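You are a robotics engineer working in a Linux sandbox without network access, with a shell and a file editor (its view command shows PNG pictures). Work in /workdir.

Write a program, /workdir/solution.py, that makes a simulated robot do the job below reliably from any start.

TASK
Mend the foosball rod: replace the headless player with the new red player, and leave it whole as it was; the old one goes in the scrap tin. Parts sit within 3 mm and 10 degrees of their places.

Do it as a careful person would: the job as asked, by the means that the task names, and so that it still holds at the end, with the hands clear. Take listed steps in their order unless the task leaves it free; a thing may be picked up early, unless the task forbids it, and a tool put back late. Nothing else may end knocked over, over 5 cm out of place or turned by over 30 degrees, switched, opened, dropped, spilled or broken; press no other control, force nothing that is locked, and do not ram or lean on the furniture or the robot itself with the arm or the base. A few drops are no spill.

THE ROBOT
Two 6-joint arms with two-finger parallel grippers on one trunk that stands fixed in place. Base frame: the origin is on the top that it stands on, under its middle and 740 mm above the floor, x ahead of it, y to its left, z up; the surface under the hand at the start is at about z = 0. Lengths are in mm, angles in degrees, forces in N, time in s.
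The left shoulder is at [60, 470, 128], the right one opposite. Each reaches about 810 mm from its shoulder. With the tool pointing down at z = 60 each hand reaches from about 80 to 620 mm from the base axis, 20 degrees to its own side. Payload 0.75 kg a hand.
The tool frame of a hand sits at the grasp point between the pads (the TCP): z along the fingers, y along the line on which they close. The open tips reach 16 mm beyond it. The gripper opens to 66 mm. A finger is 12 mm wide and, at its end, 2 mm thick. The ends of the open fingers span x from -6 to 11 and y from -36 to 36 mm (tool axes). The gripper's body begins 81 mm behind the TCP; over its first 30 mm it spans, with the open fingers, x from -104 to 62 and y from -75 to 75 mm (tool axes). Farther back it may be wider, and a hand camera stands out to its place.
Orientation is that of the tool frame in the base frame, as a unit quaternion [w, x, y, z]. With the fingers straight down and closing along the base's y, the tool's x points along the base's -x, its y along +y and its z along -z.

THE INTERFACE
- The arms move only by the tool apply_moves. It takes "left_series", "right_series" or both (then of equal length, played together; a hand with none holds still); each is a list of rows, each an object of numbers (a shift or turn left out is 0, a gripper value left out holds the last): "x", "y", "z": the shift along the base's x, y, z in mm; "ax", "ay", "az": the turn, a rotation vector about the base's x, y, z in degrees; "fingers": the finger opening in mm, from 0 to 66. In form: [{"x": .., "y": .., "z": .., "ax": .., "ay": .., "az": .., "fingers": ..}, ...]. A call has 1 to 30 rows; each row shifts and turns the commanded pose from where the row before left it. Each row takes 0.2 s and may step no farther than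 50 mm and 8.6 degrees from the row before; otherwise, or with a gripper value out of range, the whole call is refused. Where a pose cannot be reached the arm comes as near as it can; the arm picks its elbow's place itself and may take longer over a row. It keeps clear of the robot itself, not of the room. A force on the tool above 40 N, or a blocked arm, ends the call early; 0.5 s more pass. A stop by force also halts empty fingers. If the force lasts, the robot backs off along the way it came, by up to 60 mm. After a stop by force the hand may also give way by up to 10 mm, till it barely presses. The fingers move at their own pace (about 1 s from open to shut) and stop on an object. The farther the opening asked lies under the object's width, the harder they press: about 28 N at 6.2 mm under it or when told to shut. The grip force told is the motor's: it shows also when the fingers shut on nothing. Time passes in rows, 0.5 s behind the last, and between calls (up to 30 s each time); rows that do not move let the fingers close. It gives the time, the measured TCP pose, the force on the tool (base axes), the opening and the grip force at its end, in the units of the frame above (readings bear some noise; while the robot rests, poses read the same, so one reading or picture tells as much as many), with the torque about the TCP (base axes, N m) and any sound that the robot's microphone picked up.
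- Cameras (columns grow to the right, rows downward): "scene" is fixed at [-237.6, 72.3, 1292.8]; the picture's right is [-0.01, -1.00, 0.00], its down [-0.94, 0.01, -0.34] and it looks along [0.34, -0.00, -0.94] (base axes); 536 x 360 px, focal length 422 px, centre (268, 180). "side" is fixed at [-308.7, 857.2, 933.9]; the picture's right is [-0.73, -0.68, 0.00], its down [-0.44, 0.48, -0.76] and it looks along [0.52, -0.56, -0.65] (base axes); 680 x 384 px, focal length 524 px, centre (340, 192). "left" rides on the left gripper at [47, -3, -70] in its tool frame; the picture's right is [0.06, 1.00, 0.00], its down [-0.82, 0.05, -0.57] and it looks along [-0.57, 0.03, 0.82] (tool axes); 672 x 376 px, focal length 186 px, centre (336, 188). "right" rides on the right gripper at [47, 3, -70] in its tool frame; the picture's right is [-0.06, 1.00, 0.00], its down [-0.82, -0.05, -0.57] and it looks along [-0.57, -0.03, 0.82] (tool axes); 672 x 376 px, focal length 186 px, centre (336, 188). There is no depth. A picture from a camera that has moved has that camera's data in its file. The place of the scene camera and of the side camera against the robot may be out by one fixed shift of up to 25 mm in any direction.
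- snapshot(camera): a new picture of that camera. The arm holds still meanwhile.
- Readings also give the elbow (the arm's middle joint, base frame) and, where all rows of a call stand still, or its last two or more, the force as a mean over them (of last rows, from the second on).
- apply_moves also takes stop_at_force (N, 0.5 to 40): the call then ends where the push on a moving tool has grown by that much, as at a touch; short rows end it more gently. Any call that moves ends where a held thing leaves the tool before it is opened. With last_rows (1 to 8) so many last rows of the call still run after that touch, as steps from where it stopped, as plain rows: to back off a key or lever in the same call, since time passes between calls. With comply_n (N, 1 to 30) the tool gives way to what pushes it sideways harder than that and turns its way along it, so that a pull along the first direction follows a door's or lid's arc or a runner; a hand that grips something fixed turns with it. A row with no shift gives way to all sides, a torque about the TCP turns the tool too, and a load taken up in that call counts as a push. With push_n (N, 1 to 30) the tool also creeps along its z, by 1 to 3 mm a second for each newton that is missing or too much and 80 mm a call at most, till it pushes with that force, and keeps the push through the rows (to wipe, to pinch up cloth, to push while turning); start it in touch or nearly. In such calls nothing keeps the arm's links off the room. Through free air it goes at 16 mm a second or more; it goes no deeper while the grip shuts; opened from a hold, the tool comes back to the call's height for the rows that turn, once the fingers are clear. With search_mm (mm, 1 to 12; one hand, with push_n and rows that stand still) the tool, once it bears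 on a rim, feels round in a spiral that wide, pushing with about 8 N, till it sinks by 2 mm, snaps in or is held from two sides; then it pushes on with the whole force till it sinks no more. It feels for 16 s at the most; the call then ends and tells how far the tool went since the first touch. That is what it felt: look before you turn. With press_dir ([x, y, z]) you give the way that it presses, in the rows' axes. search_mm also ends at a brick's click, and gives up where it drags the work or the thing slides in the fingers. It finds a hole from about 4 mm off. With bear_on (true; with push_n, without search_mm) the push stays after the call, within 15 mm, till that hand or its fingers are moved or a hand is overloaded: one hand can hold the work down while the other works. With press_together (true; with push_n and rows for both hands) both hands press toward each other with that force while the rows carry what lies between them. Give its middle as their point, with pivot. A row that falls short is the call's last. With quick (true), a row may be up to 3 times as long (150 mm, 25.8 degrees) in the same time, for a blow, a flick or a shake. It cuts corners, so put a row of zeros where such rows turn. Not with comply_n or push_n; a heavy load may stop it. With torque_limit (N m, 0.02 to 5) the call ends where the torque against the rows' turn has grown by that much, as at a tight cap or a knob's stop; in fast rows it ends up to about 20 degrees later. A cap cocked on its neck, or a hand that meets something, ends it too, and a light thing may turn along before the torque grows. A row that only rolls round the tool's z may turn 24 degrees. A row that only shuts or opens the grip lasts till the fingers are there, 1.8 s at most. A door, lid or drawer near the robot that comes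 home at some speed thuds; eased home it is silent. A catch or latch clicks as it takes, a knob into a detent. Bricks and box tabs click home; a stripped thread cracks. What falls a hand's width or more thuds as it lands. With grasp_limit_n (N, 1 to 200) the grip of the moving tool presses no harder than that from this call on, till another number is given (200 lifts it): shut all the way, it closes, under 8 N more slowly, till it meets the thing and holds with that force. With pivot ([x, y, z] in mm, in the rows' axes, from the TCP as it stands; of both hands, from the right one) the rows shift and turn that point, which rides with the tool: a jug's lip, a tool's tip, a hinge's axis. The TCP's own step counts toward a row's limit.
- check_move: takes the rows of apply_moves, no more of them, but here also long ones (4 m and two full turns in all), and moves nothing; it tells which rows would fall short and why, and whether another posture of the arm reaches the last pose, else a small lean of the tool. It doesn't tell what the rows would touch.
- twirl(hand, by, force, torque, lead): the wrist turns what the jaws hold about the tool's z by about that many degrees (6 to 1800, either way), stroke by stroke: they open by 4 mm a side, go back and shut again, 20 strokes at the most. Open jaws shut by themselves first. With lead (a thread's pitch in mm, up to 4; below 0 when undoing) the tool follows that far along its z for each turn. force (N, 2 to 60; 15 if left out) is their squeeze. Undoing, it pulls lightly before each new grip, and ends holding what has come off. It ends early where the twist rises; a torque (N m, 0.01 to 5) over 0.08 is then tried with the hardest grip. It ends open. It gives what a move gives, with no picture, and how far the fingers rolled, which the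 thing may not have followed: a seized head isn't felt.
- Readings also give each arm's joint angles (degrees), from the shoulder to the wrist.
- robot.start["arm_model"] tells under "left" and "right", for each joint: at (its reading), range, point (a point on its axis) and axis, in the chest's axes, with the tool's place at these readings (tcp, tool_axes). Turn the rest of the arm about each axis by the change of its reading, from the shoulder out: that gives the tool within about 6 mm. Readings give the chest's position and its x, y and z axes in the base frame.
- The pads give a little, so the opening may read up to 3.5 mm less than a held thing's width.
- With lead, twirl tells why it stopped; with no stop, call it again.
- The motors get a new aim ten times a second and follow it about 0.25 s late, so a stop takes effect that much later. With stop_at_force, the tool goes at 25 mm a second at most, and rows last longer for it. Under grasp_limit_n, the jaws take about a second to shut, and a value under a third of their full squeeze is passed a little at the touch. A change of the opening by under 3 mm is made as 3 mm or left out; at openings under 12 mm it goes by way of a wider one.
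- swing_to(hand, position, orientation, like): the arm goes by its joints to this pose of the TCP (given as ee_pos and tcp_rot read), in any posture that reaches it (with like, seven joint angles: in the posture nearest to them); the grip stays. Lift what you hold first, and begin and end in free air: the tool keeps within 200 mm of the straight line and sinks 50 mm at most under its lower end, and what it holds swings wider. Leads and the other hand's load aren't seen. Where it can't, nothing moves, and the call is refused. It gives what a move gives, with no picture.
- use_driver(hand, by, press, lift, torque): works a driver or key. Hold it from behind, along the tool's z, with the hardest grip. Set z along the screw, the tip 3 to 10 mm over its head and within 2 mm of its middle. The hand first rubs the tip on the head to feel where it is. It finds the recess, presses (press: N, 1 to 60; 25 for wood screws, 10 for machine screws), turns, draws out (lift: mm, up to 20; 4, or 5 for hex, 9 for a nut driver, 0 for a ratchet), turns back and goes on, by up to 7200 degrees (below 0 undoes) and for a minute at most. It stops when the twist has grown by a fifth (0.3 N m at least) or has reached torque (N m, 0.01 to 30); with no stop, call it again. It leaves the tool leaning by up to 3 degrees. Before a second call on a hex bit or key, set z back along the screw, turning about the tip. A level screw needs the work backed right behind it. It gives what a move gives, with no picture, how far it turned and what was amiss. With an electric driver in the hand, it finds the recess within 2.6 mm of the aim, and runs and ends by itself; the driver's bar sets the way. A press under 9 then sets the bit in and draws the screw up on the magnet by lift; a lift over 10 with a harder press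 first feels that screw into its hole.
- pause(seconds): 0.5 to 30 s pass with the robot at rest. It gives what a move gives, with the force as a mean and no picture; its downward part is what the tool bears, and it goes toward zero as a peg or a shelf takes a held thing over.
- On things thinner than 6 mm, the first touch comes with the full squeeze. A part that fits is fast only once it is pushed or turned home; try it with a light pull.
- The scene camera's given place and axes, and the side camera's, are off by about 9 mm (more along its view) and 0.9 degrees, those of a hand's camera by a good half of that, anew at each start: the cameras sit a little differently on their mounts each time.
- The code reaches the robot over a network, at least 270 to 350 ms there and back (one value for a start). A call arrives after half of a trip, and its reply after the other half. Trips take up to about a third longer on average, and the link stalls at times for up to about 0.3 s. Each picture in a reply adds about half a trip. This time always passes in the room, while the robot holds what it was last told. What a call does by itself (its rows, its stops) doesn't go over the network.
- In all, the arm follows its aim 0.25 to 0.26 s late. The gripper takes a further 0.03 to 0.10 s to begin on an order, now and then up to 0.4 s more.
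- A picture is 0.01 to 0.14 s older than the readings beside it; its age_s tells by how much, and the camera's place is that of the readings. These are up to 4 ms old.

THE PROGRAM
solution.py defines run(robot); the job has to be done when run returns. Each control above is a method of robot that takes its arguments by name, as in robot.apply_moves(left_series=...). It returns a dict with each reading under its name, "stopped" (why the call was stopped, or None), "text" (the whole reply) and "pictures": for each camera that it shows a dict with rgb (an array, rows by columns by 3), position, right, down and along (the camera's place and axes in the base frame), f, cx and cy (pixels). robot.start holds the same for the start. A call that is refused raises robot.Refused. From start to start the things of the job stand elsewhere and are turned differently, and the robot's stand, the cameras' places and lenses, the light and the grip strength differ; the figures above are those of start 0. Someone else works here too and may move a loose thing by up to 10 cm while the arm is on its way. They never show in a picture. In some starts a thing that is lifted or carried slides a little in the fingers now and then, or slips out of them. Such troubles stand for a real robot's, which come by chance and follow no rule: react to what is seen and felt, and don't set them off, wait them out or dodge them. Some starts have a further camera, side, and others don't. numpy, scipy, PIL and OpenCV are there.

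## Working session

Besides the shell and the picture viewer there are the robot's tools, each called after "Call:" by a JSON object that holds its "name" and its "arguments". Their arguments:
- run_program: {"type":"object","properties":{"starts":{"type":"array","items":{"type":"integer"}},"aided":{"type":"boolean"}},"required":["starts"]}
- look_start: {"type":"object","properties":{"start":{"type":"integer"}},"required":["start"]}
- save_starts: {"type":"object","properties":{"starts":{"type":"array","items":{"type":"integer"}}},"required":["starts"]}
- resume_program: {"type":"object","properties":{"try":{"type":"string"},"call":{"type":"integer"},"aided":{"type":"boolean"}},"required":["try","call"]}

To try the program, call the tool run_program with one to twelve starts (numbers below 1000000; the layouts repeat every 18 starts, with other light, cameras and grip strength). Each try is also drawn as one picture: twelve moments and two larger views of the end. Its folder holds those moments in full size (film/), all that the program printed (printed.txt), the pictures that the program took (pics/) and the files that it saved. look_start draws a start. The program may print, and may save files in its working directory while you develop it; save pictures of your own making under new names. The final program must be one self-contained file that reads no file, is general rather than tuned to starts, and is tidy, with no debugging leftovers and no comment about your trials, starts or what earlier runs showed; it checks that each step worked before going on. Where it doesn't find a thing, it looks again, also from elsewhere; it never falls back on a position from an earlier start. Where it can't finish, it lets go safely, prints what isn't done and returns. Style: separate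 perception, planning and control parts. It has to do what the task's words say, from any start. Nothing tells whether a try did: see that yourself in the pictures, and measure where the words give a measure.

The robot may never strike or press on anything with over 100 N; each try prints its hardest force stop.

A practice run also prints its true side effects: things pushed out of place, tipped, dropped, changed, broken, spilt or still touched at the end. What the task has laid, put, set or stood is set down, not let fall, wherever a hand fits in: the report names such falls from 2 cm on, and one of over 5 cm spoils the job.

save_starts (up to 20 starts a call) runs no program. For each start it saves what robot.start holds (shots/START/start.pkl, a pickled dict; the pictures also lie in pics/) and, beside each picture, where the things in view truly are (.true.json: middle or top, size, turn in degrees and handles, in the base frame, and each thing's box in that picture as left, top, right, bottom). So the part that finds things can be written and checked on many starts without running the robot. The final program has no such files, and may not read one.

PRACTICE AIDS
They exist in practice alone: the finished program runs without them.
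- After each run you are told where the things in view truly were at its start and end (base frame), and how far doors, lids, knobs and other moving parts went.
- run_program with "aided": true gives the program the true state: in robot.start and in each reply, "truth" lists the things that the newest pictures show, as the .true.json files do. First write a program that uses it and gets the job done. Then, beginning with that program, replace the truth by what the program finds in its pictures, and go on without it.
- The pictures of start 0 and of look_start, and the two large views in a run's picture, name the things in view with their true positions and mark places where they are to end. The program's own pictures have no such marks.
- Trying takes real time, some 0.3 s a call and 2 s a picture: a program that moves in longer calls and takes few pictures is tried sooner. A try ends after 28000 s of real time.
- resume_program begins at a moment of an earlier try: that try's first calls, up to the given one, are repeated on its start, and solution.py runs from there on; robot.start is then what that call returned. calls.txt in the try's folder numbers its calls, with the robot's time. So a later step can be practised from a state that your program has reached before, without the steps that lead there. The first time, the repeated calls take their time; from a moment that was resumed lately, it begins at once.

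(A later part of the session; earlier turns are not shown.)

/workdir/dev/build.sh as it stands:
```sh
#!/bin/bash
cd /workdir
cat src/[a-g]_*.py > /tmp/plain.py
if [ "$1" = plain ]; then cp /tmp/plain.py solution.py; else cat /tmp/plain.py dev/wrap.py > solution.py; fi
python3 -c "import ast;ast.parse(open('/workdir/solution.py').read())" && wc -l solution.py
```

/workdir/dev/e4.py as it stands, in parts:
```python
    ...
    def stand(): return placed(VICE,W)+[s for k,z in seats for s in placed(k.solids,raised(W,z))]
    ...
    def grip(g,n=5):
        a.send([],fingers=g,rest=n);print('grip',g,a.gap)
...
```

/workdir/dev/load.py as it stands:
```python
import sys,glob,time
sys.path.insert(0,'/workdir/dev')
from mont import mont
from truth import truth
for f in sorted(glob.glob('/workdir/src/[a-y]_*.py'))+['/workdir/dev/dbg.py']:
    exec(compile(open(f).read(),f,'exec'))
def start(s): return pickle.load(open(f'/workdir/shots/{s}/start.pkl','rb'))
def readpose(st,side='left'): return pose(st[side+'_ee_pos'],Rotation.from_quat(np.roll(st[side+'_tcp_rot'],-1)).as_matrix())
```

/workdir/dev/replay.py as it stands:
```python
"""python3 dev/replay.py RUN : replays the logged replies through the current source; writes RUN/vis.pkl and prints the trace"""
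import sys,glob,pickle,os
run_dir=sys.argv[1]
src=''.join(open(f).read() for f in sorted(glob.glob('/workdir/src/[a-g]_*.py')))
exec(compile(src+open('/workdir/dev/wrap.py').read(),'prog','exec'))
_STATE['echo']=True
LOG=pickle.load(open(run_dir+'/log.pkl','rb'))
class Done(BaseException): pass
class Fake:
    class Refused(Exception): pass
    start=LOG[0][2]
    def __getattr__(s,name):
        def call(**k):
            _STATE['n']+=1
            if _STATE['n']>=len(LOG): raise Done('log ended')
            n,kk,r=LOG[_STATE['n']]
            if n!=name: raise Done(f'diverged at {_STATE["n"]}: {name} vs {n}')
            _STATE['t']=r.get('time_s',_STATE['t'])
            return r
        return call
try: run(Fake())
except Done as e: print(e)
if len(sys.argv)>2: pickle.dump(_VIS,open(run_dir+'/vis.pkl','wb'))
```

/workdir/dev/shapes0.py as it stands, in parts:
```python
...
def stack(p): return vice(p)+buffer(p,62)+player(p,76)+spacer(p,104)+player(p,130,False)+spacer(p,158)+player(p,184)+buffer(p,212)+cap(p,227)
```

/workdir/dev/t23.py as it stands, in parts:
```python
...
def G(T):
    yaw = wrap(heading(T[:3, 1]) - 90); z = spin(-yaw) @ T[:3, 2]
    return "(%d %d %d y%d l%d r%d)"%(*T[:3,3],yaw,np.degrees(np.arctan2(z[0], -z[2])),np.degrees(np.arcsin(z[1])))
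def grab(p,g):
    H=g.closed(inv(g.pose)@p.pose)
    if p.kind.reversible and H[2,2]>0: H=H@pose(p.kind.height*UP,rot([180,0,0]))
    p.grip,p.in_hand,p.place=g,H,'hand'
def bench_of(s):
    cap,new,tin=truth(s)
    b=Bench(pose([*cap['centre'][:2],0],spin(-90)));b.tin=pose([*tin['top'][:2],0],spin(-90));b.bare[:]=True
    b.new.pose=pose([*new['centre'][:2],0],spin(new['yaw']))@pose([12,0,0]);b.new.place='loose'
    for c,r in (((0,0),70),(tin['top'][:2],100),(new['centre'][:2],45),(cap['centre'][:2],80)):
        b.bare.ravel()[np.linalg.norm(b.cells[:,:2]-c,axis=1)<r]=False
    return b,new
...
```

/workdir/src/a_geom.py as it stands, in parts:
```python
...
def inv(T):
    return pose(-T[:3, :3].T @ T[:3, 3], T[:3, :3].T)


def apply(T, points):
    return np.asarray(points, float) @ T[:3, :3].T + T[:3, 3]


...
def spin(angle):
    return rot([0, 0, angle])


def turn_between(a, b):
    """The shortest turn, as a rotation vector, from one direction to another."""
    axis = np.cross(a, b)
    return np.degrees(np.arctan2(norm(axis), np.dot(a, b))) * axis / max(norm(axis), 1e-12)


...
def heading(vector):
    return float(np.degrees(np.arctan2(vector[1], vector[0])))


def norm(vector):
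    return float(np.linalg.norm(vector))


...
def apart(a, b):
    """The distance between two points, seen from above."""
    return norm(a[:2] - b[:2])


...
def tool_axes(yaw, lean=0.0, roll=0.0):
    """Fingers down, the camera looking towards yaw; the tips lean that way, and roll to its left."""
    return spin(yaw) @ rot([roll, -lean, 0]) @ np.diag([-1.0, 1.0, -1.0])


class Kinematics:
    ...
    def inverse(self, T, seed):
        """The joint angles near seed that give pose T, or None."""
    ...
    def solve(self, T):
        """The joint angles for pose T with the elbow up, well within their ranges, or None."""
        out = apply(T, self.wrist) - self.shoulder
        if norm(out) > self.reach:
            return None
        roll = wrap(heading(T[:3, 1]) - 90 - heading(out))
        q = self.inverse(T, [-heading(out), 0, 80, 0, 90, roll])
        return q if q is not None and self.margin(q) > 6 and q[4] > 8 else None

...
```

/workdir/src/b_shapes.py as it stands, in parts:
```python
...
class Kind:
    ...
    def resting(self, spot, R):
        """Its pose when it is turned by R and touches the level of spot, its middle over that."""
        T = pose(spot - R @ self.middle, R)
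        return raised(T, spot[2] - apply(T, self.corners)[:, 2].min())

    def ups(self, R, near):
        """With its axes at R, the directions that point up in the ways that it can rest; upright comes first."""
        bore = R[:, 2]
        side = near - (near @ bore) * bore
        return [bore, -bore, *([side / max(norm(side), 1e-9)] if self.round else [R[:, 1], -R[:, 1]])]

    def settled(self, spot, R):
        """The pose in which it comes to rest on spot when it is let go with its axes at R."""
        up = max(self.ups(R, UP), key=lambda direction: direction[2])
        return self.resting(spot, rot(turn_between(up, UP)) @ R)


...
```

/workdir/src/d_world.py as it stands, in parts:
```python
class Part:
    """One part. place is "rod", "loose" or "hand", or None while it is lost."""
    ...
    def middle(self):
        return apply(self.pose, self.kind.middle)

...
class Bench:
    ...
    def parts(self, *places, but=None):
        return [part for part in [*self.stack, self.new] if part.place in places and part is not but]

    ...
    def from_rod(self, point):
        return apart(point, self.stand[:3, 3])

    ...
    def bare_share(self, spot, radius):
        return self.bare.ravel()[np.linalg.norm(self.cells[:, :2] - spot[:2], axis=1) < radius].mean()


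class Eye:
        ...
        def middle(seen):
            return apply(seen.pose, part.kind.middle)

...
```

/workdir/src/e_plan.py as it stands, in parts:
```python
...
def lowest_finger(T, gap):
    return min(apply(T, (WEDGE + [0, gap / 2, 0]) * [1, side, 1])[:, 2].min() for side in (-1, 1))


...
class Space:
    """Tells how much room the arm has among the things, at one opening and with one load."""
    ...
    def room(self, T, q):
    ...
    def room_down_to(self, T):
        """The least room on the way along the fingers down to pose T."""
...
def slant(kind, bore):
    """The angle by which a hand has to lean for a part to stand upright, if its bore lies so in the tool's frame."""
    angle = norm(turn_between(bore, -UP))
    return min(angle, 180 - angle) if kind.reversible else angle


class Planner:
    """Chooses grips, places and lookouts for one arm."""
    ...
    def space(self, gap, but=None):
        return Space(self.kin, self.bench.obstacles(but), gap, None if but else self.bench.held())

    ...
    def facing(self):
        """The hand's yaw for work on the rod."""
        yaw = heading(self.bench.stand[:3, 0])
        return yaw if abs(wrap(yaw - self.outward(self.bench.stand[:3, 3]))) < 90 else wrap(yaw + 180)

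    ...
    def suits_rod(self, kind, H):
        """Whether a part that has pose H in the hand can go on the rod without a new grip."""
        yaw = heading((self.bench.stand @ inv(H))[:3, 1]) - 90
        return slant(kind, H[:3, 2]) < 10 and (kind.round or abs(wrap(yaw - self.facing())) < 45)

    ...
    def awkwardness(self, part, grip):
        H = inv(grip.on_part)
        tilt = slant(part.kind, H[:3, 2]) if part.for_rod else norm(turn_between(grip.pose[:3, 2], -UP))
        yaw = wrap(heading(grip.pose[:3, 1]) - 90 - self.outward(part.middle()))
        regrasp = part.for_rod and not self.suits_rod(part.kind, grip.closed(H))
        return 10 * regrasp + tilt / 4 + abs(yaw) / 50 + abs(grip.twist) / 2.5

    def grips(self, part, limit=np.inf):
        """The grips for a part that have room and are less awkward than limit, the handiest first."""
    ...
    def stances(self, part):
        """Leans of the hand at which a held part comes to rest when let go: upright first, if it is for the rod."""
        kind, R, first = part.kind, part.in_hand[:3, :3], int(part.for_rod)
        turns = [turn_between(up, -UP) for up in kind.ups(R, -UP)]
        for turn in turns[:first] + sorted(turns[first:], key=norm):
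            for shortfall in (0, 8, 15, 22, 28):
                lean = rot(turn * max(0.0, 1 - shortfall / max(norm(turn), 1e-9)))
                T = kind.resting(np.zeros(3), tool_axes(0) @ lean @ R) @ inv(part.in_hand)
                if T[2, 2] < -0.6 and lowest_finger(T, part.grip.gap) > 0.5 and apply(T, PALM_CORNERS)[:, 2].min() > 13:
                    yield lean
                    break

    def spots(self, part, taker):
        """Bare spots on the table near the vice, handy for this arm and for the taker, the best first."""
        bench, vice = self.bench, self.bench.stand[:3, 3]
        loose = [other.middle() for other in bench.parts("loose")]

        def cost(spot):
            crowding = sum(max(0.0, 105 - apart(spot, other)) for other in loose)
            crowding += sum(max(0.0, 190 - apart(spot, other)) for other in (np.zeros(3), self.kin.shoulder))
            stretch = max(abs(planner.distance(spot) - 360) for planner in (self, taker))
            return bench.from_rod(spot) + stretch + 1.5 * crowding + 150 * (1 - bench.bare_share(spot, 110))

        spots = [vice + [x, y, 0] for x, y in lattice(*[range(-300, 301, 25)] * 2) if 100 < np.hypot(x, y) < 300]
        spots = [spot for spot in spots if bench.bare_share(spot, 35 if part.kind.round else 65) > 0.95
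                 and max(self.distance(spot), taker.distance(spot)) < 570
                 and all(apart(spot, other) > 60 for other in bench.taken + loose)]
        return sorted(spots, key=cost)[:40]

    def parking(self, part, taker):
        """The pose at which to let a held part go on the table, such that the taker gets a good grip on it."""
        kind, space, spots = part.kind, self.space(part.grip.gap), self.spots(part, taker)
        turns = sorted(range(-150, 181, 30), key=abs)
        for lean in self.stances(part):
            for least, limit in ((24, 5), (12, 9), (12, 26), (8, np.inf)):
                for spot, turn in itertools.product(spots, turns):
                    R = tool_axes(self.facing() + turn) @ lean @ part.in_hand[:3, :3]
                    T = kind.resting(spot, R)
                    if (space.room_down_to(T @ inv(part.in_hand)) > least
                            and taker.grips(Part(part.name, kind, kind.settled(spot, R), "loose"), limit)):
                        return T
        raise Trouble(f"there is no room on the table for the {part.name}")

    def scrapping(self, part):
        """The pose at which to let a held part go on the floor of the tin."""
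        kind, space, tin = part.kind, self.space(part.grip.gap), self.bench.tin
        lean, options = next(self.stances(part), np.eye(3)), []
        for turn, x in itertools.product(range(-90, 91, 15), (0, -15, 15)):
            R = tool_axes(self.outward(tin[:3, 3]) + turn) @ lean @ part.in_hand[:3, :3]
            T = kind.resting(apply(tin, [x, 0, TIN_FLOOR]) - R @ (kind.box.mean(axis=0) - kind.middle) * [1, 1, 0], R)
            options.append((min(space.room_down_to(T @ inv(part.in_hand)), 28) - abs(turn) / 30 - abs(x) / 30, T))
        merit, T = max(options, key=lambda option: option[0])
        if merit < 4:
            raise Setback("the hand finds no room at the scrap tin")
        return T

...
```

```bash
cd /workdir; export OMP_NUM_THREADS=1 OPENBLAS_NUM_THREADS=1; python3 - <<'E'
p='src/a_geom.py'; s=open(p).read()
s=s.replace('''        q = self.inverse(T, [-heading(out), 0, 80, 0, 90, roll])''','''        q = self.inverse(T, [heading(out) * self.axes[0, 2], 0, 80, 0, 90, roll * self.axes[5, 2]])''')
open(p,'w').write(s)
p='src/e_plan.py'; s=open(p).read()
s=s.replace('abs(yaw) / 50','abs(yaw) / 35').replace('((24, 5), (12, 9), (12, 26), (8, np.inf))','((24, 3), (12, 9), (12, 28), (8, np.inf))')
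s=s.replace('part.in_hand)), 28) - abs(turn) / 30 - abs(x) / 30','part.in_hand)), 16) - abs(turn) / 45 - abs(x) / 10')
open(p,'w').write(s)
E
python3 dev/t23.py 0 1 2 4 7 11 16 17
cat > dev/t24.py <<'E'
"""toppled parts: plan the regrasp chain"""
__name__='x'
exec(open('/workdir/dev/t23.py').read())
rng=np.random.default_rng(int(sys.argv[1]))
for trial in range(int(sys.argv[2])):
    s=rng.integers(18);b,new=bench_of(s);L,R=[Planner(k,b) for k in kins]
    i=rng.integers(3,8);p=b.stack[i]
    for q in b.stack[i:]: q.place=None
    while True:
        spot=b.stand[:3,3]+[*rng.uniform(-220,220,2),0]
        if b.bare_share(spot,35)>.99: break
    k=rng.integers(1,len(p.kind.rests));p.pose=p.kind.resting(spot,spin(rng.uniform(0,360))@p.kind.rests[k]);p.place='loose'
    line=f'{s:2d} {p.name:16s} rest{k} d{b.from_rod(spot):.0f} ';t=time.time()
    for n in range(5):
        w=L if p.for_rod else R
        for tk in (w,R if w is L else L):
            gs=tk.grips(p)
            if gs: break
        if not gs: line+=' NOGRIP';break
        grab(p,gs[0]);line+=' '+'LR'[tk is R]+G(gs[0].pose)[G(gs[0].pose).index('y'):-1]+' sl%d'%slant(p.kind,p.in_hand[:3,2])
        if tk is w and (not p.for_rod or L.suits_rod(p.kind,p.in_hand)):
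            if not p.for_rod: T=R.scrapping(p);line+=' scrap '+G(T@inv(p.in_hand))
            line+=' OK';break
        try: T=tk.parking(p,w)
        except Trouble as e: line+=' NOPARK';break
        H=T@inv(p.in_hand);line+=' ->'+G(H)[G(H).index('y'):-1]+' tilt%d f%.1f|'%(np.degrees(np.arccos(min(1,T[2,2]))),lowest_finger(H,p.grip.gap))
        p.pose=p.kind.settled(apply(T,p.kind.middle)*[1,1,0],T[:3,:3]);p.place='loose'
    print(line,'%.1fs'%(time.time()-t),flush=True)
E
python3 dev/t24.py 0 30
```

```text
 0 (100 50)2 (175 125)2 (-125 75)3 (100 -50)3 (175 -100)2 
   R looks (181 -1 230 y112 l0 r0) (124 -8 290 y45 l0 r0) (224 29 170 y-180 l0 r0) (149 -9 290 y135 l0 r0) (139 -10 285 y90 l0 r0)
   R grip (315 0 28 y90 l0 r0) scrap (186 -192 32 y81 l0 r0) room 18 new yaw 155 (134 243 28 y155 l0 r0)r15 c3 5.6s
 1 (-100 -75)2 (150 125)2 (-25 -125)2 (-125 25)2 (-100 -200)2 
   R looks (188 6 230 y74 l0 r0) (188 6 230 y45 l0 r0) - (257 0 230 y135 l0 r0) (239 0 230 y90 l0 r0)
   R grip (140 0 28 y0 l0 r0) scrap (289 -46 32 y90 l0 r0) room 21 new yaw 74 (343 236 29 y74 l0 r0)r19 c3 5.2s
 2 (75 125)2 (-100 50)3 (125 25)2 (-25 150)2 (-125 -25)2 
   R looks (206 -4 230 y72 l0 r0) (162 22 230 y45 l0 r0) - (249 -9 230 y135 l0 r0) (239 -10 230 y90 l0 r0)
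   R grip (117 73 27 y150 l15 r0) scrap (286 -195 31 y82 l15 r0) room 13 new yaw 160 (178 -14 28 y160 l0 r0)r26 c3 8.5s
 4 (100 75)3 (150 175)2 (125 -25)2 (-100 -50)3 (-50 -150)2 
   R looks (209 44 170 y73 l0 r0) (209 44 170 y45 l0 r0) - (257 -49 295 y135 l0 r0) (239 40 170 y90 l0 r0)
   R grip (190 0 28 y90 l0 r0) scrap (288 -143 32 y86 l0 r0) room 20 new yaw -19 (107 173 29 y-19 l0 r0)r16 c1 5.7s
 7 (100 50)2 (-100 -75)2 (150 150)2 (125 -50)2 (-50 -150)2 
   R looks (188 6 230 y74 l0 r0) (188 6 230 y45 l0 r0) - (257 0 230 y135 l0 r0) (239 0 230 y90 l0 r0)
   R grip (190 50 28 y90 l0 r0) scrap (290 -93 32 y90 l0 r0) room 21 new yaw 1 (488 293 29 y1 l0 r0)r60 c0 5.1s
11 (-100 -75)3 (125 25)2 (150 150)2 (-25 -125)2 (-100 -200)2 
   R looks (188 6 230 y74 l0 r0) (188 6 230 y45 l0 r0) - (257 0 230 y135 l0 r0) (239 0 230 y90 l0 r0)
   R grip (140 0 28 y0 l0 r0) scrap (289 -46 32 y90 l0 r0) room 21 new yaw -106 (298 301 28 y-105 l15 r0)r31 c15 (297 298 29 y-86 l0 r0)r10 c9 4.3s
16 (100 50)3 (175 125)2 (-125 25)3 (125 -25)2 (-50 -125)3 
   R looks (167 42 170 y78 l0 r0) (167 42 170 y45 l0 r0) - (199 40 170 y135 l0 r0) (189 40 170 y90 l0 r0)
   R grip (140 25 28 y150 l0 r0) scrap (235 -142 32 y77 l0 r0) room 16 new yaw 78 (247 43 28 y-122 l15 r0)r8 c23 (247 43 28 y58 l-15 r0)r8 c25 3.8s
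17 (100 50)3 (-100 -75)2 (150 125)2 (125 -50)3 (-50 -150)2 
   R looks (188 6 230 y74 l0 r0) (188 6 230 y45 l0 r0) - (257 0 230 y135 l0 r0) (239 0 230 y90 l0 r0)
   R grip (190 50 28 y90 l0 r0) scrap (290 -93 32 y90 l0 r0) room 21 new yaw -25 (225 291 29 y-45 l0 r0)r6 c8 (223 293 28 y-25 l15 r0)r9 c14 4.7s
15 upper buffer     rest1 d226  Ry-174 l38 r0 sl51 ->y-30 l-44 r0 tilt7 f2.1| Ly-59 l0 r0 sl0 OK 4.1s
 3 end cap          rest2 d188  Ly-59 l0 r0 sl0 OK 0.2s
13 top player       rest1 d175  Ly-49 l0 r-12 sl78 ->y120 l0 r50 tilt28 f1.7| Ly120 l0 r0 sl0 OK 3.8s
16 headless player  rest1 d304  Ly66 l0 r0 sl89 ->y-119 l0 r0 tilt89 f5.3| Ry60 l0 r0 sl89 scrap (263 -118 25 y2 l0 r0) OK 0.8s
 9 end cap          rest2 d188  Ly-89 l0 r0 sl0 OK 0.2s
 6 upper spacer     rest1 d201  Ly25 l-29 r0 sl60 ->y-89 l52 r0 tilt7 f7.6| Ly-29 l0 r0 sl0 OK 4.7s
 4 upper spacer     rest1 d178  Ly-98 l45 r0 sl44 ->y0 l-44 r0 tilt0 f6.7| Ly-29 l0 r0 sl0 OK 3.9s
12 upper buffer     rest1 d234  Ly-76 l38 r0 sl52 ->y-29 l-44 r0 tilt7 f2.1| Ly-59 l0 r0 sl0 OK 4.0s
 5 upper spacer     rest1 d255  Ry121 l45 r0 sl45 ->y-120 l-45 r0 tilt0 f6.7| Ly-59 l0 r0 sl0 OK 3.0s
10 headless player  rest1 d132  Ly-96 l0 r0 sl89 ->y-89 l0 r0 tilt89 f5.3| Ry90 l0 r0 sl89 scrap (212 -167 25 y6 l0 r0) OK 0.7s
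13 headless player  rest1 d139  Ry32 l0 r0 sl89 scrap (313 -69 25 y0 l0 r0) OK 0.4s
11 top player       rest1 d117  Ly-108 l0 r12 sl78 ->y0 l0 r-50 tilt28 f1.7| Ly-179 l0 r0 sl0 OK 3.3s
13 end cap          rest2 d183  Ly-59 l0 r0 sl0 OK 0.2s
11 top player       rest1 d200  Ly-26 l0 r-12 sl78 ->y-120 l0 r50 tilt27 f1.7| Ly60 l0 r0 sl0 OK 3.6s
 7 end cap          rest2 d294  Ly0 l0 r0 sl0 OK 0.1s
15 upper buffer     rest1 d131  Ly-95 l45 r0 sl45 ->y-29 l-45 r0 tilt0 f0.7| Ly-59 l0 r0 sl0 OK 4.5s
13 upper buffer     rest1 d255  Ly-97 l45 r0 sl45 ->y-59 l-44 r0 tilt0 f0.7| Ly-29 l0 r0 sl0 OK 4.2s
17 end cap          rest1 d297  Ry-6 l19 r0 sl109 ->y120 l19 r0 tilt90 f4.9| Ly-59 l45 r0 sl45 ->y-60 l-45 r0 tilt0 f4.7| Ly-29 l0 r0 sl0 OK 8.1s
15 end cap          rest2 d259  Ly-120 l0 r0 sl0 OK 0.1s
 6 end cap          rest2 d118  Ly-59 l0 r0 sl0 OK 0.1s
14 end cap          rest1 d277  Ly-96 l19 r0 sl109 ->y90 l19 r0 tilt90 f4.9| Ly-90 l45 r0 sl45 ->y-59 l-45 r0 tilt0 f4.7| Ly-29 l0 r0 sl0 OK 15.5s
 3 upper buffer     rest1 d229  Ly-174 l45 r0 sl44 ->y-30 l-44 r0 tilt0 f0.7| Ly-59 l0 r0 sl0 OK 6.1s
 1 upper buffer     rest1 d189  Ly23 l45 r0 sl45 ->y150 l-45 r0 tilt0 f0.7| Ly-89 l0 r0 sl0 OK 5.9s
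 8 end cap          rest1 d203  Ly-12 l-38 r0 sl51 ->y-89 l51 r0 tilt0 f4.7| Ly-29 l0 r0 sl0 OK 4.8s
 7 headless player  rest1 d155  Ry139 l0 r0 sl89 scrap (266 -70 25 y0 l0 r0) OK 0.2s
10 upper spacer     rest1 d139  Ly-76 l45 r0 sl44 ->y-29 l-44 r0 tilt0 f6.7| Ly-59 l0 r0 sl0 OK 4.6s
 4 top player       rest1 d151  Ly-14 l0 r12 sl78 ->y-59 l0 r-49 tilt27 f1.7| Ly-59 l0 r0 sl0 OK 3.7s
 7 upper buffer     rest1 d219  NOGRIP 0.1s
 6 headless player  rest1 d246  NOGRIP 0.0s
16 end cap          rest2 d197  Ly-89 l0 r0 sl0 OK 0.2s
```

```bash
cd /workdir; export OMP_NUM_THREADS=1 OPENBLAS_NUM_THREADS=1; python3 - <<'E'
p='src/a_geom.py'; s=open(p).read()
s=s.replace('''    axis = np.cross(a, b)
    return np.degrees(np.arctan2(norm(axis), np.dot(a, b))) * axis / max(norm(axis), 1e-12)''','''    axis = np.cross(a, b) + [1e-9, 0, 0]
    return np.degrees(np.arctan2(norm(axis), np.dot(a, b))) * axis / norm(axis)''')
open(p,'w').write(s)
p='src/e_plan.py'; s=open(p).read()
s=s.replace('''        loose = [other.middle() for other in bench.parts("loose")]

        def cost(spot):
            crowding = sum(max(0.0, 105 - apart(spot, other)) for other in loose)
            crowding += sum(max(0.0, 190 - apart(spot, other)) for other in (np.zeros(3), self.kin.shoulder))
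''','''        loose = [other.middle() for other in bench.parts("loose")]
        shunned = [(other, 105) for other in loose] + [(np.zeros(3), 200), (self.kin.shoulder, 200)]
        if taker is self:
            shunned.append(((vice + bench.tin[:3, 3]) / 2, 140))  # kept for handing over

        def cost(spot):
            crowding = sum(max(0.0, radius - apart(spot, other)) for other, radius in shunned)
''')
open(p,'w').write(s)
E
sed -i "s/line+=' NOGRIP'/line+=f' NOGRIP {p.middle()}'/" dev/t24.py
python3 dev/t23.py 0 1 2 4 7 11 16 17; python3 dev/t24.py 0 30 | grep -E "rest2|NO"; dev/build.sh
```

```text
2002 solution.py/workdir/src/a_geom.py:70: RuntimeWarning: invalid value encountered in divide
  return np.degrees(np.arctan2(norm(axis), np.dot(a, b))) * axis / norm(axis)
Traceback (most recent call last):
  File "/workdir/dev/t23.py", line 22, in <module>
    g=L.grips(p)[0];grab(p,g);T=L.parking(p,L if p.for_rod else R)
                                ~~~~~~~~~^^^^^^^^^^^^^^^^^^^^^^^^^
  File "/workdir/src/e_plan.py", line 274, in parking
    raise Trouble(f"there is no room on the table for the {part.name}")
Trouble: there is no room on the table for the end cap
/workdir/dev/t24.py:26: RuntimeWarning: invalid value encountered in arccos
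  H=T@inv(p.in_hand);line+=' ->'+G(H)[G(H).index('y'):-1]+' tilt%d f%.1f|'%(np.degrees(np.arccos(min(1,T[2,2]))),lowest_finger(H,p.grip.gap))
Traceback (most recent call last):
  File "/workdir/dev/t24.py", line 26, in <module>
    H=T@inv(p.in_hand);line+=' ->'+G(H)[G(H).index('y'):-1]+' tilt%d f%.1f|'%(np.degrees(np.arccos(min(1,T[2,2]))),lowest_finger(H,p.grip.gap))
                                                            ~~~~~~~~~~~~~~~~^~~~~~~~~~~~~~~~~~~~~~~~~~~~~~~~~~~~~~~~~~~~~~~~~~~~~~~~~~~~~~~~~~~
ValueError: cannot convert float NaN to integer
```

```bash
cd /workdir; export OMP_NUM_THREADS=1 OPENBLAS_NUM_THREADS=1; python3 - <<'E'
p='src/a_geom.py'; s=open(p).read()
s=s.replace('''    axis = np.cross(a, b) + [1e-9, 0, 0]
    return np.degrees(np.arctan2(norm(axis), np.dot(a, b))) * axis / norm(axis)''','''    axis = np.cross(a, b)
    angle = np.degrees(np.arctan2(norm(axis), np.dot(a, b)))
    return angle * (axis / norm(axis) if norm(axis) > 1e-9 else np.array([1.0, 0.0, 0.0]))''')
open(p,'w').write(s)
E
python3 dev/t23.py 0 1 2 4 7 11 16 17; python3 dev/t24.py 0 30 | grep -E "rest2|NO"; dev/build.sh
```

```text
 0 (100 50)2 (175 125)2 (-125 100)2 (125 -25)2 (125 -100)2 
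   R looks (181 -1 230 y112 l0 r0) (124 -8 290 y45 l0 r0) (224 29 170 y-180 l0 r0) (149 -9 290 y135 l0 r0) (139 -10 285 y90 l0 r0)
   R grip (265 0 28 y30 l0 r0) scrap (186 -192 32 y81 l0 r0) room 18 new yaw 155 (134 243 28 y155 l0 r0)r15 c3 5.3s
 1 (-100 -50)3 (150 125)2 (50 150)2 (-100 50)3 (-50 -150)3 
   R looks (188 6 230 y74 l0 r0) (188 6 230 y45 l0 r0) - (257 0 230 y135 l0 r0) (239 0 230 y90 l0 r0)
   R grip (190 50 28 y90 l0 r0) scrap (290 -93 32 y90 l0 r0) room 21 new yaw 74 (343 236 29 y74 l0 r0)r19 c3 4.0s
 2 (75 125)2 (-100 50)3 (125 25)2 (-25 150)2 (-125 -25)2 
   R looks (206 -4 230 y72 l0 r0) (162 22 230 y45 l0 r0) - (249 -9 230 y135 l0 r0) (239 -10 230 y90 l0 r0)
   R grip (117 73 27 y150 l15 r0) scrap (286 -195 31 y82 l15 r0) room 13 new yaw 160 (178 -14 28 y160 l0 r0)r26 c3 5.3s
 4 (100 75)3 (150 175)2 (125 -25)2 (25 150)2 (-25 -125)2 
   R looks (209 44 170 y73 l0 r0) (209 44 170 y45 l0 r0) - (257 -49 295 y135 l0 r0) (239 40 170 y90 l0 r0)
   R grip (215 25 28 y30 l0 r0) scrap (288 -143 32 y86 l0 r0) room 20 new yaw -19 (107 173 29 y-19 l0 r0)r16 c1 3.6s
 7 (100 50)2 (-100 -50)3 (150 150)2 (125 -50)2 (-50 -150)2 
   R looks (188 6 230 y74 l0 r0) (188 6 230 y45 l0 r0) - (257 0 230 y135 l0 r0) (239 0 230 y90 l0 r0)
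   R grip (190 50 28 y90 l0 r0) scrap (290 -93 32 y90 l0 r0) room 21 new yaw 1 (488 293 29 y1 l0 r0)r60 c0 3.4s
11 (-100 -50)2 (125 25)2 (150 150)2 (-100 50)2 (-50 -150)2 
   R looks (188 6 230 y74 l0 r0) (188 6 230 y45 l0 r0) - (257 0 230 y135 l0 r0) (239 0 230 y90 l0 r0)
   R grip (190 50 28 y90 l0 r0) scrap (290 -93 32 y90 l0 r0) room 21 new yaw -106 (298 301 28 y-105 l15 r0)r31 c15 (297 298 29 y-86 l0 r0)r10 c9 5.1s
16 (100 50)3 (175 125)2 (-125 25)3 (125 -25)2 (-50 -125)3 
   R looks (167 42 170 y78 l0 r0) (167 42 170 y45 l0 r0) - (199 40 170 y135 l0 r0) (189 40 170 y90 l0 r0)
   R grip (140 25 28 y150 l0 r0) scrap (235 -142 32 y77 l0 r0) room 16 new yaw 78 (247 43 28 y-122 l15 r0)r8 c23 (247 43 28 y58 l-15 r0)r8 c25 3.7s
17 (100 50)3 (-100 -50)3 (150 125)2 (125 -50)3 (-50 -150)2 
   R looks (188 6 230 y74 l0 r0) (188 6 230 y45 l0 r0) - (257 0 230 y135 l0 r0) (239 0 230 y90 l0 r0)
   R grip (190 50 28 y90 l0 r0) scrap (290 -93 32 y90 l0 r0) room 21 new yaw -25 (225 291 29 y-45 l0 r0)r6 c8 (223 293 28 y-25 l15 r0)r9 c14 4.1s
2003 solution.py/workdir/dev/t24.py:26: RuntimeWarning: invalid value encountered in arccos
  H=T@inv(p.in_hand);line+=' ->'+G(H)[G(H).index('y'):-1]+' tilt%d f%.1f|'%(np.degrees(np.arccos(min(1,T[2,2]))),lowest_finger(H,p.grip.gap))
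Traceback (most recent call last):
  File "/workdir/dev/t24.py", line 26, in <module>
    H=T@inv(p.in_hand);line+=' ->'+G(H)[G(H).index('y'):-1]+' tilt%d f%.1f|'%(np.degrees(np.arccos(min(1,T[2,2]))),lowest_finger(H,p.grip.gap))
                                                            ~~~~~~~~~~~~~~~~^~~~~~~~~~~~~~~~~~~~~~~~~~~~~~~~~~~~~~~~~~~~~~~~~~~~~~~~~~~~~~~~~~~
ValueError: cannot convert float NaN to integer
```

```bash
cd /workdir; export OMP_NUM_THREADS=1 OPENBLAS_NUM_THREADS=1; python3 - <<'E'
p='src/b_shapes.py'; s=open(p).read()
s=s.replace('''return [bore, -bore, *([side / max(norm(side), 1e-9)] if self.round else [R[:, 1], -R[:, 1]])]''','''return [bore, *([side / max(norm(side), 1e-9)] if self.round else [R[:, 1], -R[:, 1]]), -bore]''')
open(p,'w').write(s)
p='src/e_plan.py'; s=open(p).read()
s=s.replace('''        kind, R, first = part.kind, part.in_hand[:3, :3], int(part.for_rod)
''','''        kind, R = part.kind, part.in_hand[:3, :3]
''').replace('for turn in turns[:first] + sorted(turns[first:], key=norm):','for turn in turns if part.for_rod else sorted(turns, key=norm):')
s=s.replace('''            for least, limit in ((24, 3), (12, 9), (12, 28), (8, np.inf)):
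                for spot, turn in itertools.product(spots, turns):
                    R = tool_axes(self.facing() + turn) @ lean @ part.in_hand[:3, :3]
                    T = kind.resting(spot, R)
                    if (space.room_down_to(T @ inv(part.in_hand)) > least
                            and taker.grips(Part(part.name, kind, kind.settled(spot, R), "loose"), limit)):
                        return T
''','''            for (least, limit), spot, turn in itertools.product(((24, 3), (12, 9), (8, np.inf)), spots, turns):
                R = tool_axes(self.facing() + turn) @ lean @ part.in_hand[:3, :3]
                T, lying = kind.resting(spot, R), part.for_rod and R[2, 2] < 0.7
                if (space.room_down_to(T @ inv(part.in_hand)) > least
                        and taker.grips(Part(part.name, kind, kind.settled(spot, R), "loose"), limit + 22 * lying)):
                    return T
''')
open(p,'w').write(s)
E
sed -i "s/np.arccos(min(1,T\[2,2\]))/np.arccos(np.clip(T[2,2],-1,1))/" dev/t24.py
python3 dev/t24.py 0 30 | grep -E "rest2|NO"; dev/build.sh
```

```text
 3 end cap          rest2 d188  Ly-59 l41 r0 sl138 ->y-59 l-40 r0 tilt97 f4.9| Ly-59 l45 r0 sl45 ->y-29 l-45 r0 tilt0 f4.7| Ly-59 l0 r0 sl0 OK 4.9s
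 9 end cap          rest2 d188  Ly-59 l41 r0 sl138 ->y-29 l-40 r0 tilt97 f4.9| Ly-30 l45 r0 sl45 ->y0 l-44 r0 tilt0 f4.7| Ly-89 l0 r0 sl0 OK 6.2s
13 end cap          rest2 d183  Ly-59 l41 r0 sl138 ->y-59 l-40 r0 tilt98 f4.9| Ly-59 l45 r0 sl45 ->y-59 l-45 r0 tilt0 f4.7| Ly-29 l0 r0 sl0 OK 4.6s
 7 end cap          rest2 d294  Ly0 l42 r0 sl138 ->y-59 l-40 r0 tilt97 f4.9| Ly-59 l45 r0 sl45 ->y-59 l-45 r0 tilt0 f4.7| Ly-29 l0 r0 sl0 OK 4.8s
15 end cap          rest2 d259  Ly-120 l-38 r0 sl142 ->y-89 l51 r0 tilt90 f3.9| Ly-89 l-29 r0 sl60 ->y-89 l52 r0 tilt7 f6.0| Ly-59 l0 r0 sl0 OK 7.7s
 6 end cap          rest2 d118  Ly0 l42 r0 sl138 ->y-59 l-40 r0 tilt98 f4.9| Ly-59 l45 r0 sl45 ->y-59 l-45 r0 tilt0 f4.7| Ly-29 l0 r0 sl0 OK 4.8s
 7 upper buffer     rest1 d219  NOGRIP [393.25  44.01  12.5 ] 0.1s
 6 headless player  rest1 d246  NOGRIP [ 38.95 341.99   9.3 ] 0.0s
16 end cap          rest2 d197  Ly-89 l42 r0 sl138 ->y-59 l-40 r0 tilt98 f4.9| Ly-59 l45 r0 sl45 ->y0 l-45 r0 tilt0 f4.7| Ly-59 l0 r0 sl0 OK 4.5s
2002 solution.py
```

Call:
{"name": "run_program", "arguments": {"starts": [3,7], "aided": true}}

```text
start 3: the program ran to its end; ended at 242 s after 119 calls; force stops 0; side effects: none; picture: runs/015_start3/film.png
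truly, at the start (base frame, mm): rubber buffer middle [140.0, 100.0, 69.0], turned -90.0 degrees; red player middle [140.0, 112.0, 90.0], turned -90.0 degrees; white spacer middle [140.0, 100.0, 117.0], turned -90.0 degrees; red player middle [260.0, 76.0, 14.0], turned -51.0 degrees; white spacer middle [140.0, 100.0, 171.0], turned -90.0 degrees; red player middle [140.0, 112.0, 197.0], turned -90.0 degrees; rubber buffer middle [140.0, 101.0, 219.0], turned -90.0 degrees; yellow end cap middle [140.0, 100.0, 238.0], turned -90.0 degrees; headless player middle [140.0, 122.0, 144.0], turned -90.0 degrees; foot scrap top [190.0, -170.0, 4.0], turned -90.0 degrees; stripped foosball game middle [550.0, -320.0, 50.0], turned -94.0 degrees; yellow dip pot middle [50.0, -300.0, 19.0], turned -83.0 degrees
truly, at the end (base frame, mm): rubber buffer middle [140.0, 100.0, 69.0], turned -90.0 degrees; red player middle [140.0, 112.0, 90.0], turned -90.0 degrees; white spacer middle [140.0, 100.0, 117.0], turned -90.0 degrees; red player middle [260.0, 76.0, 14.0], turned -51.0 degrees; white spacer middle [163.0, 250.0, 13.0], turned -60.0 degrees; red player middle [315.0, 239.0, 14.0], turned -90.0 degrees; rubber buffer middle [41.0, 198.0, 7.0], turned -90.0 degrees; yellow end cap middle [240.0, 174.0, 11.0], turned 60.0 degrees; headless player middle [259.0, -10.0, 14.0], turned 150.0 degrees; foot scrap top [190.0, -170.0, 4.0], turned -90.0 degrees; scrap tin middle [190.0, -170.0, 14.0], turned -90.0 degrees; yellow dip pot middle [50.0, -300.0, 19.0], turned -83.0 degrees; stripped foosball game middle [550.0, -320.0, 50.0], turned -94.0 degrees
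Trying again to put the headless player in the tin, as a pose is out of the arm's reach.
Trying again to put the headless player in the tin, as a pose is out of the arm's reach.
Trying again to put the headless player in the tin, as a pose is out of the arm's reach.
Trying again to put the headless player in the tin, as a pose is out of the arm's reach.
Trying again to put the headless player in the tin, as a pose is out of the arm's reach.
Trying again to put the headless player in the tin, as a pose is out of the arm's reach.
Trying again to put the headless player in the tin, as a pose is out of the arm's reach.
Trying again to put the headless player in the tin, as a pose is out of the arm's reach.
Trying again to put the headless player in the tin, as a pose is out of the arm's reach.
Trying again to put the headless player in the tin, as a pose is out of the arm's reach.
Trying again to put the headless player in the tin, as a pose is out of the arm's reach.
Trying again to put the headless player in the tin, as a pose is out of the arm's reach.
Trying again to put the headless player in the tin, as a pose is out of the arm's reach.
Stopped, as the tries to put the headless player in the tin keep failing. Not done: put the headless player in the tin; put the new player on; put the upper spacer on; put the top player on; put the upper buffer on; put the end cap on; press the cap home; check the rod.
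robot time 241.6 calls 119 cpu 42

start 7: the program ran to its end; ended at 238 s after 119 calls; force stops 0; side effects: none; picture: runs/015_start7/film.png
truly, at the start (base frame, mm): rubber buffer middle [240.0, 200.0, 69.0], turned -90.0 degrees; red player middle [240.0, 212.0, 90.0], turned -90.0 degrees; white spacer middle [240.0, 200.0, 117.0], turned -90.0 degrees; red player middle [477.0, 293.0, 14.0], turned 1.0 degrees; white spacer middle [240.0, 200.0, 171.0], turned -90.0 degrees; red player middle [240.0, 212.0, 197.0], turned -90.0 degrees; rubber buffer middle [240.0, 201.0, 219.0], turned -90.0 degrees; yellow end cap middle [240.0, 200.0, 238.0], turned -90.0 degrees; headless player middle [240.0, 222.0, 144.0], turned -90.0 degrees; foot scrap top [290.0, -70.0, 4.0], turned -90.0 degrees; yellow dip pot middle [150.0, -200.0, 19.0], turned -83.0 degrees
truly, at the end (base frame, mm): rubber buffer middle [240.0, 200.0, 69.0], turned -90.0 degrees; red player middle [240.0, 212.0, 90.0], turned -90.0 degrees; white spacer middle [240.0, 200.0, 117.0], turned -90.0 degrees; red player middle [477.0, 293.0, 14.0], turned 1.0 degrees; white spacer middle [368.0, 148.0, 13.0], turned -88.0 degrees; red player middle [390.0, 363.0, 14.0], turned -91.0 degrees; rubber buffer middle [142.0, 152.0, 7.0], turned -151.0 degrees; yellow end cap middle [340.0, 250.0, 11.0], turned -31.0 degrees; headless player middle [191.0, 72.0, 14.0], turned -90.0 degrees; foot scrap top [290.0, -70.0, 4.0], turned -90.0 degrees; scrap tin middle [290.0, -70.0, 14.0], turned -90.0 degrees; yellow dip pot middle [150.0, -200.0, 19.0], turned -83.0 degrees
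Trying again to put the headless player in the tin, as a pose is out of the arm's reach.
Trying again to put the headless player in the tin, as a pose is out of the arm's reach.
Trying again to put the headless player in the tin, as a pose is out of the arm's reach.
Trying again to put the headless player in the tin, as a pose is out of the arm's reach.
Trying again to put the headless player in the tin, as a pose is out of the arm's reach.
Trying again to put the headless player in the tin, as a pose is out of the arm's reach.
Trying again to put the headless player in the tin, as a pose is out of the arm's reach.
Trying again to put the headless player in the tin, as a pose is out of the arm's reach.
Trying again to put the headless player in the tin, as a pose is out of the arm's reach.
Trying again to put the headless player in the tin, as a pose is out of the arm's reach.
Trying again to put the headless player in the tin, as a pose is out of the arm's reach.
Trying again to put the headless player in the tin, as a pose is out of the arm's reach.
Trying again to put the headless player in the tin, as a pose is out of the arm's reach.
Stopped, as the tries to put the headless player in the tin keep failing. Not done: put the headless player in the tin; put the new player on; put the upper spacer on; put the top player on; put the upper buffer on; put the end cap on; press the cap home; check the rod.
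robot time 237.4 calls 119 cpu 43
```

```bash
cd /workdir; grep -n -E "====|!" runs/015_start3/trace.txt | cut -c1-220 | head -40; tail -50 runs/015_start3/trace.txt | head -30 | cut -c1-220
```

```text
1:[  0    0.0 c    7] find_stand> ==== left
16:[ 10   30.4 c   22] examine> ==== left new player loose [261.1  59.2  -0.5] yaw -50.8 tilt 0.0
21:[ 12   44.2 c   23] take> ==== left end cap rod [133.3  94.  227. ] yaw -90.4 tilt 0.0 grip [133.3  94.  249. ] y-90 l0 r0 gap 43
30:[ 18   55.8 c   24] park> ==== left end cap hand [133.5  93.1 226.7] yaw -90.3 tilt 0.5
45:[ 29   77.5 c   26] take> ==== left upper buffer rod [133.3  94.  212. ] yaw -90.4 tilt 0.0 grip [133.3  94.  232.5] y-90 l0 r0 gap 47
54:[ 35   91.0 c   28] park> ==== left upper buffer hand [132.8  95.  213.1] yaw -91.0 tilt 0.2
67:[ 45  111.2 c   31] take> ==== left top player rod [133.3  94.  184. ] yaw -90.4 tilt 0.0 grip [133.3  94.  213. ] y-90 l0 r0 gap 41
76:[ 51  123.0 c   33] park> ==== left top player hand [132.4  94.1 184. ] yaw -90.4 tilt 0.6
89:[ 61  140.7 c   34] take> ==== left upper spacer rod [133.3  94.  158. ] yaw -90.4 tilt 0.0 grip [133.3  94.  182. ] y-90 l0 r0 gap 40
98:[ 67  152.2 c   35] park> ==== left upper spacer hand [133.6  93.2 156.3] yaw -90.5 tilt 0.5
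111:[ 77  171.6 c   38] take> ==== left headless player rod [133.3  94.  130. ] yaw -90.4 tilt 0.0 grip [133.3  94.  161.5] y-90 l0 r0 gap 41
121:[ 84  185.0 c   39] park> ==== left headless player hand [133.8  94.  129.9] yaw -90.7 tilt 0.2
136:[ 95  207.4 c   41] travel! NoWay a pose is out of the arm's reach
137:[ 95  207.4 c   41] recover> ==== left
139:[ 97  211.0 c   41] travel! NoWay a pose is out of the arm's reach
140:[ 97  211.0 c   41] recover> ==== left
142:[ 99  213.8 c   41] travel! NoWay a pose is out of the arm's reach
143:[ 99  213.8 c   41] recover> ==== left
145:[101  216.6 c   41] travel! NoWay a pose is out of the arm's reach
146:[101  216.6 c   41] recover> ==== left
148:[103  219.3 c   41] travel! NoWay a pose is out of the arm's reach
149:[103  219.3 c   41] recover> ==== left
151:[105  222.2 c   41] travel! NoWay a pose is out of the arm's reach
152:[105  222.2 c   41] recover> ==== left
154:[107  224.9 c   41] travel! NoWay a pose is out of the arm's reach
155:[107  224.9 c   41] recover> ==== left
157:[109  227.7 c   42] travel! NoWay a pose is out of the arm's reach
158:[109  227.7 c   42] recover> ==== left
160:[111  230.4 c   42] travel! NoWay a pose is out of the arm's reach
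161:[111  230.4 c   42] recover> ==== left
163:[113  233.2 c   42] travel! NoWay a pose is out of the arm's reach
164:[113  233.2 c   42] recover> ==== left
166:[115  236.0 c   42] travel! NoWay a pose is out of the arm's reach
167:[115  236.0 c   42] recover> ==== left
169:[117  238.8 c   42] travel! NoWay a pose is out of the arm's reach
170:[117  238.8 c   42] recover> ==== left
172:[119  241.6 c   42] travel! NoWay a pose is out of the arm's reach
173:[119  241.6 c   42] travel! NoWay a pose is out of the arm's reach
[ 86  189.4 c   39] see_held< True in_hand [ 0.9 -0.2 34. ] slant 1.0 pose [134.8  94.8 263.8] yaw -90.3 tilt 0.8 q 0.89 sc 0.93 body 0.93 shown 1.00
[ 87  196.9 c   41] travel< goal [233.7  -6.5  89. ] y150 l1 r-0 miss [-3.6  0.7 -4.6] rot [ 1.4  0.5 -0.2] F [ 2.1 -7.1  5.9] gap 18.3
[ 88  196.9 c   41] see_held< True in_hand [ 0.9 -0.2 34.1] slant 1.0 pose [230.7  -5.4  50. ] yaw 149.5 tilt 1.4 q 0.88 sc 0.90 body 0.90 shown 1.00
[ 88  196.9 c   41] sees_bare< True
[ 89  199.7 c   41] move< goal [232.9  -6.   41.1] miss [-2.   0.6  1.9] rot [ 0.7  0.3 -0.5] F [ 2.1 -5.3  5.8] gap 18.3
[ 90  201.1 c   41] move< goal [232.9  -6.   36.1] miss [-1.7  0.8 -1.2] rot [ 0.3  0.2 -0.5] F [ 2.7 -9.6  7.1] gap 18.3
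[ 91  202.4 c   41] move< goal [232.9  -6.   32.6] miss [-0.9  0.1  1.7] rot [-0.1  0.1 -0.5] F [ 1.6 -6.8  8.9] gap 18.3
[ 92  203.9 c   41] move< goal [232.9  -6.   30.1] miss [-0.9  0.2  4. ] rot [-0.1  0.1 -0.5] F [ 0.3 -2.8 11.5] gap 18.3
[ 93  205.6 c   41] fingers< 40.6 -> 40.3 at [231.5  -4.7  31. ] F [ 0.7 -4.3  5.4]
[ 94  207.4 c   41] move< goal [232.2  -5.2  71. ] miss [-0.9  2.3 -3.7] rot [1.3 0.3 0.1] F [-0.5  2.5 -8.3] gap 40.3
[ 95  207.4 c   41] anchor< True [ 1.8 -0.8  0.5 -0.1  0.1 -0. ] q 0.67 n 309
[ 95  207.4 c   41] see_in_place< True [234.5  -7.1   0. ] yaw 149.2 tilt 0.0 q 0.89 sc 0.91 body 0.92 shown 1.00
[ 95  207.4 c   41] travel! NoWay a pose is out of the arm's reach
[ 95  207.4 c   41] recover> ==== left
[ 97  211.0 c   41] fingers< 40.6 -> 40.3 at [233.2  -4.6  70.2] F [ 0.7 -1.4 -6. ]
[ 97  211.0 c   41] travel! NoWay a pose is out of the arm's reach
[ 97  211.0 c   41] recover> ==== left
[ 99  213.8 c   41] fingers< 40.6 -> 40.3 at [233.3  -5.   71.1] F [ 0.7 -2.5 -6.7]
[ 99  213.8 c   41] travel! NoWay a pose is out of the arm's reach
[ 99  213.8 c   41] recover> ==== left
[101  216.6 c   41] fingers< 40.6 -> 40.3 at [233.4  -5.3  72.3] F [ 1.8 -3.9 -4.7]
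[101  216.6 c   41] travel! NoWay a pose is out of the arm's reach
[101  216.6 c   41] recover> ==== left
[103  219.3 c   41] fingers< 40.6 -> 40.3 at [233.7  -5.7  73.4] F [ 2.  -4.7 -3.7]
[103  219.3 c   41] travel! NoWay a pose is out of the arm's reach
[103  219.3 c   41] recover> ==== left
[105  222.2 c   41] fingers< 40.6 -> 40.3 at [233.5  -5.7  74.2] F [ 2.  -5.2 -3.7]
[105  222.2 c   41] travel! NoWay a pose is out of the arm's reach
[105  222.2 c   41] recover> ==== left
[107  224.9 c   41] fingers< 40.6 -> 40.3 at [233.5  -5.7  75.2] F [ 2.1 -5.9 -3.2]
```

```bash
cd /workdir; export OMP_NUM_THREADS=1 OPENBLAS_NUM_THREADS=1; cat > /tmp/t.py <<'E'
__name__='x'
exec(open('/workdir/dev/t23.py').read())
b,new=bench_of(7);L,R=[Planner(k,b) for k in kins]
T=readpose(st);q=L.kin.solve(T);print(T,q)
out=apply(T,L.kin.wrist)-L.kin.shoulder;print(out,L.kin.reach)
print(L.kin.inverse(T,[0,0,80,0,90,0]), L.kin.limits)
if q is not None: print(L.space(66).room(T,q))
E
python3 /tmp/t.py
```

```text
[[ -1.     0.    -0.01 300.4 ]
 [ -0.     1.     0.   469.8 ]
 [  0.01   0.    -1.   326.2 ]
 [  0.     0.     0.     1.  ]] [  0.13 -19.29  90.82  -0.12 108.87   0.06]
[241.62  -0.56 397.9 ] 593.7347665236571
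[  0.13 -19.29  90.82  -0.12 108.87   0.06] [[-175.  175.]
 [-104.   70.]
 [   2.  178.]
 [-175.  175.]
 [-105.  126.]
 [-175.  175.]]
60.0
```

```bash
cd /workdir; export OMP_NUM_THREADS=1 OPENBLAS_NUM_THREADS=1; cat > dev/extra.py <<'E'
_r0=Space.route
def _r1(s,start,q,goal):
    try: return _r0(s,start,q,goal)
    except NoWay:
        qq=s.kin.solve(goal); print('DBG',goal[:3,3],qq,None if qq is None else s.room(goal,qq))
        t=s.obstacles; import pickle; pickle.dump(t,open('/tmp/obs.pkl','wb')); raise SystemExit
Space.route=_r1
E
python3 dev/replay.py runs/015_start3 | tail -3; rm dev/extra.py; python3 - <<'E'
import pickle,numpy as np
t=pickle.load(open('/tmp/obs.pkl','rb')); print(t[t[:,2]==250][:,:2].astype(int).tolist())
E
```

```text
[ 95  207.4 c   24] anchor< True [ 1.8 -0.8  0.5 -0.1  0.1 -0. ] q 0.67 n 309
[ 95  207.4 c   24] see_in_place< True [234.5  -7.1   0. ] yaw 149.2 tilt 0.0 q 0.89 sc 0.91 body 0.92 shown 1.00
DBG [262.  238.2 399.9] None None
[[510, 310], [510, 340], [510, 370], [510, 400], [520, 410], [520, 490], [520, 520], [520, 550], [530, 470], [540, 410], [540, 560], [550, 470], [560, 410], [570, 310], [570, 560], [580, 410], [580, 470], [580, 500], [590, 300], [590, 560], [600, 510], [610, 430], [610, 510], [620, 450], [630, 300], [630, 560], [640, 510], [650, 450], [660, 300], [660, 520], [660, 550], [670, 450], [670, 480], [680, 490], [690, 490], [700, 330], [710, 490], [730, 330], [740, 490]]
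```

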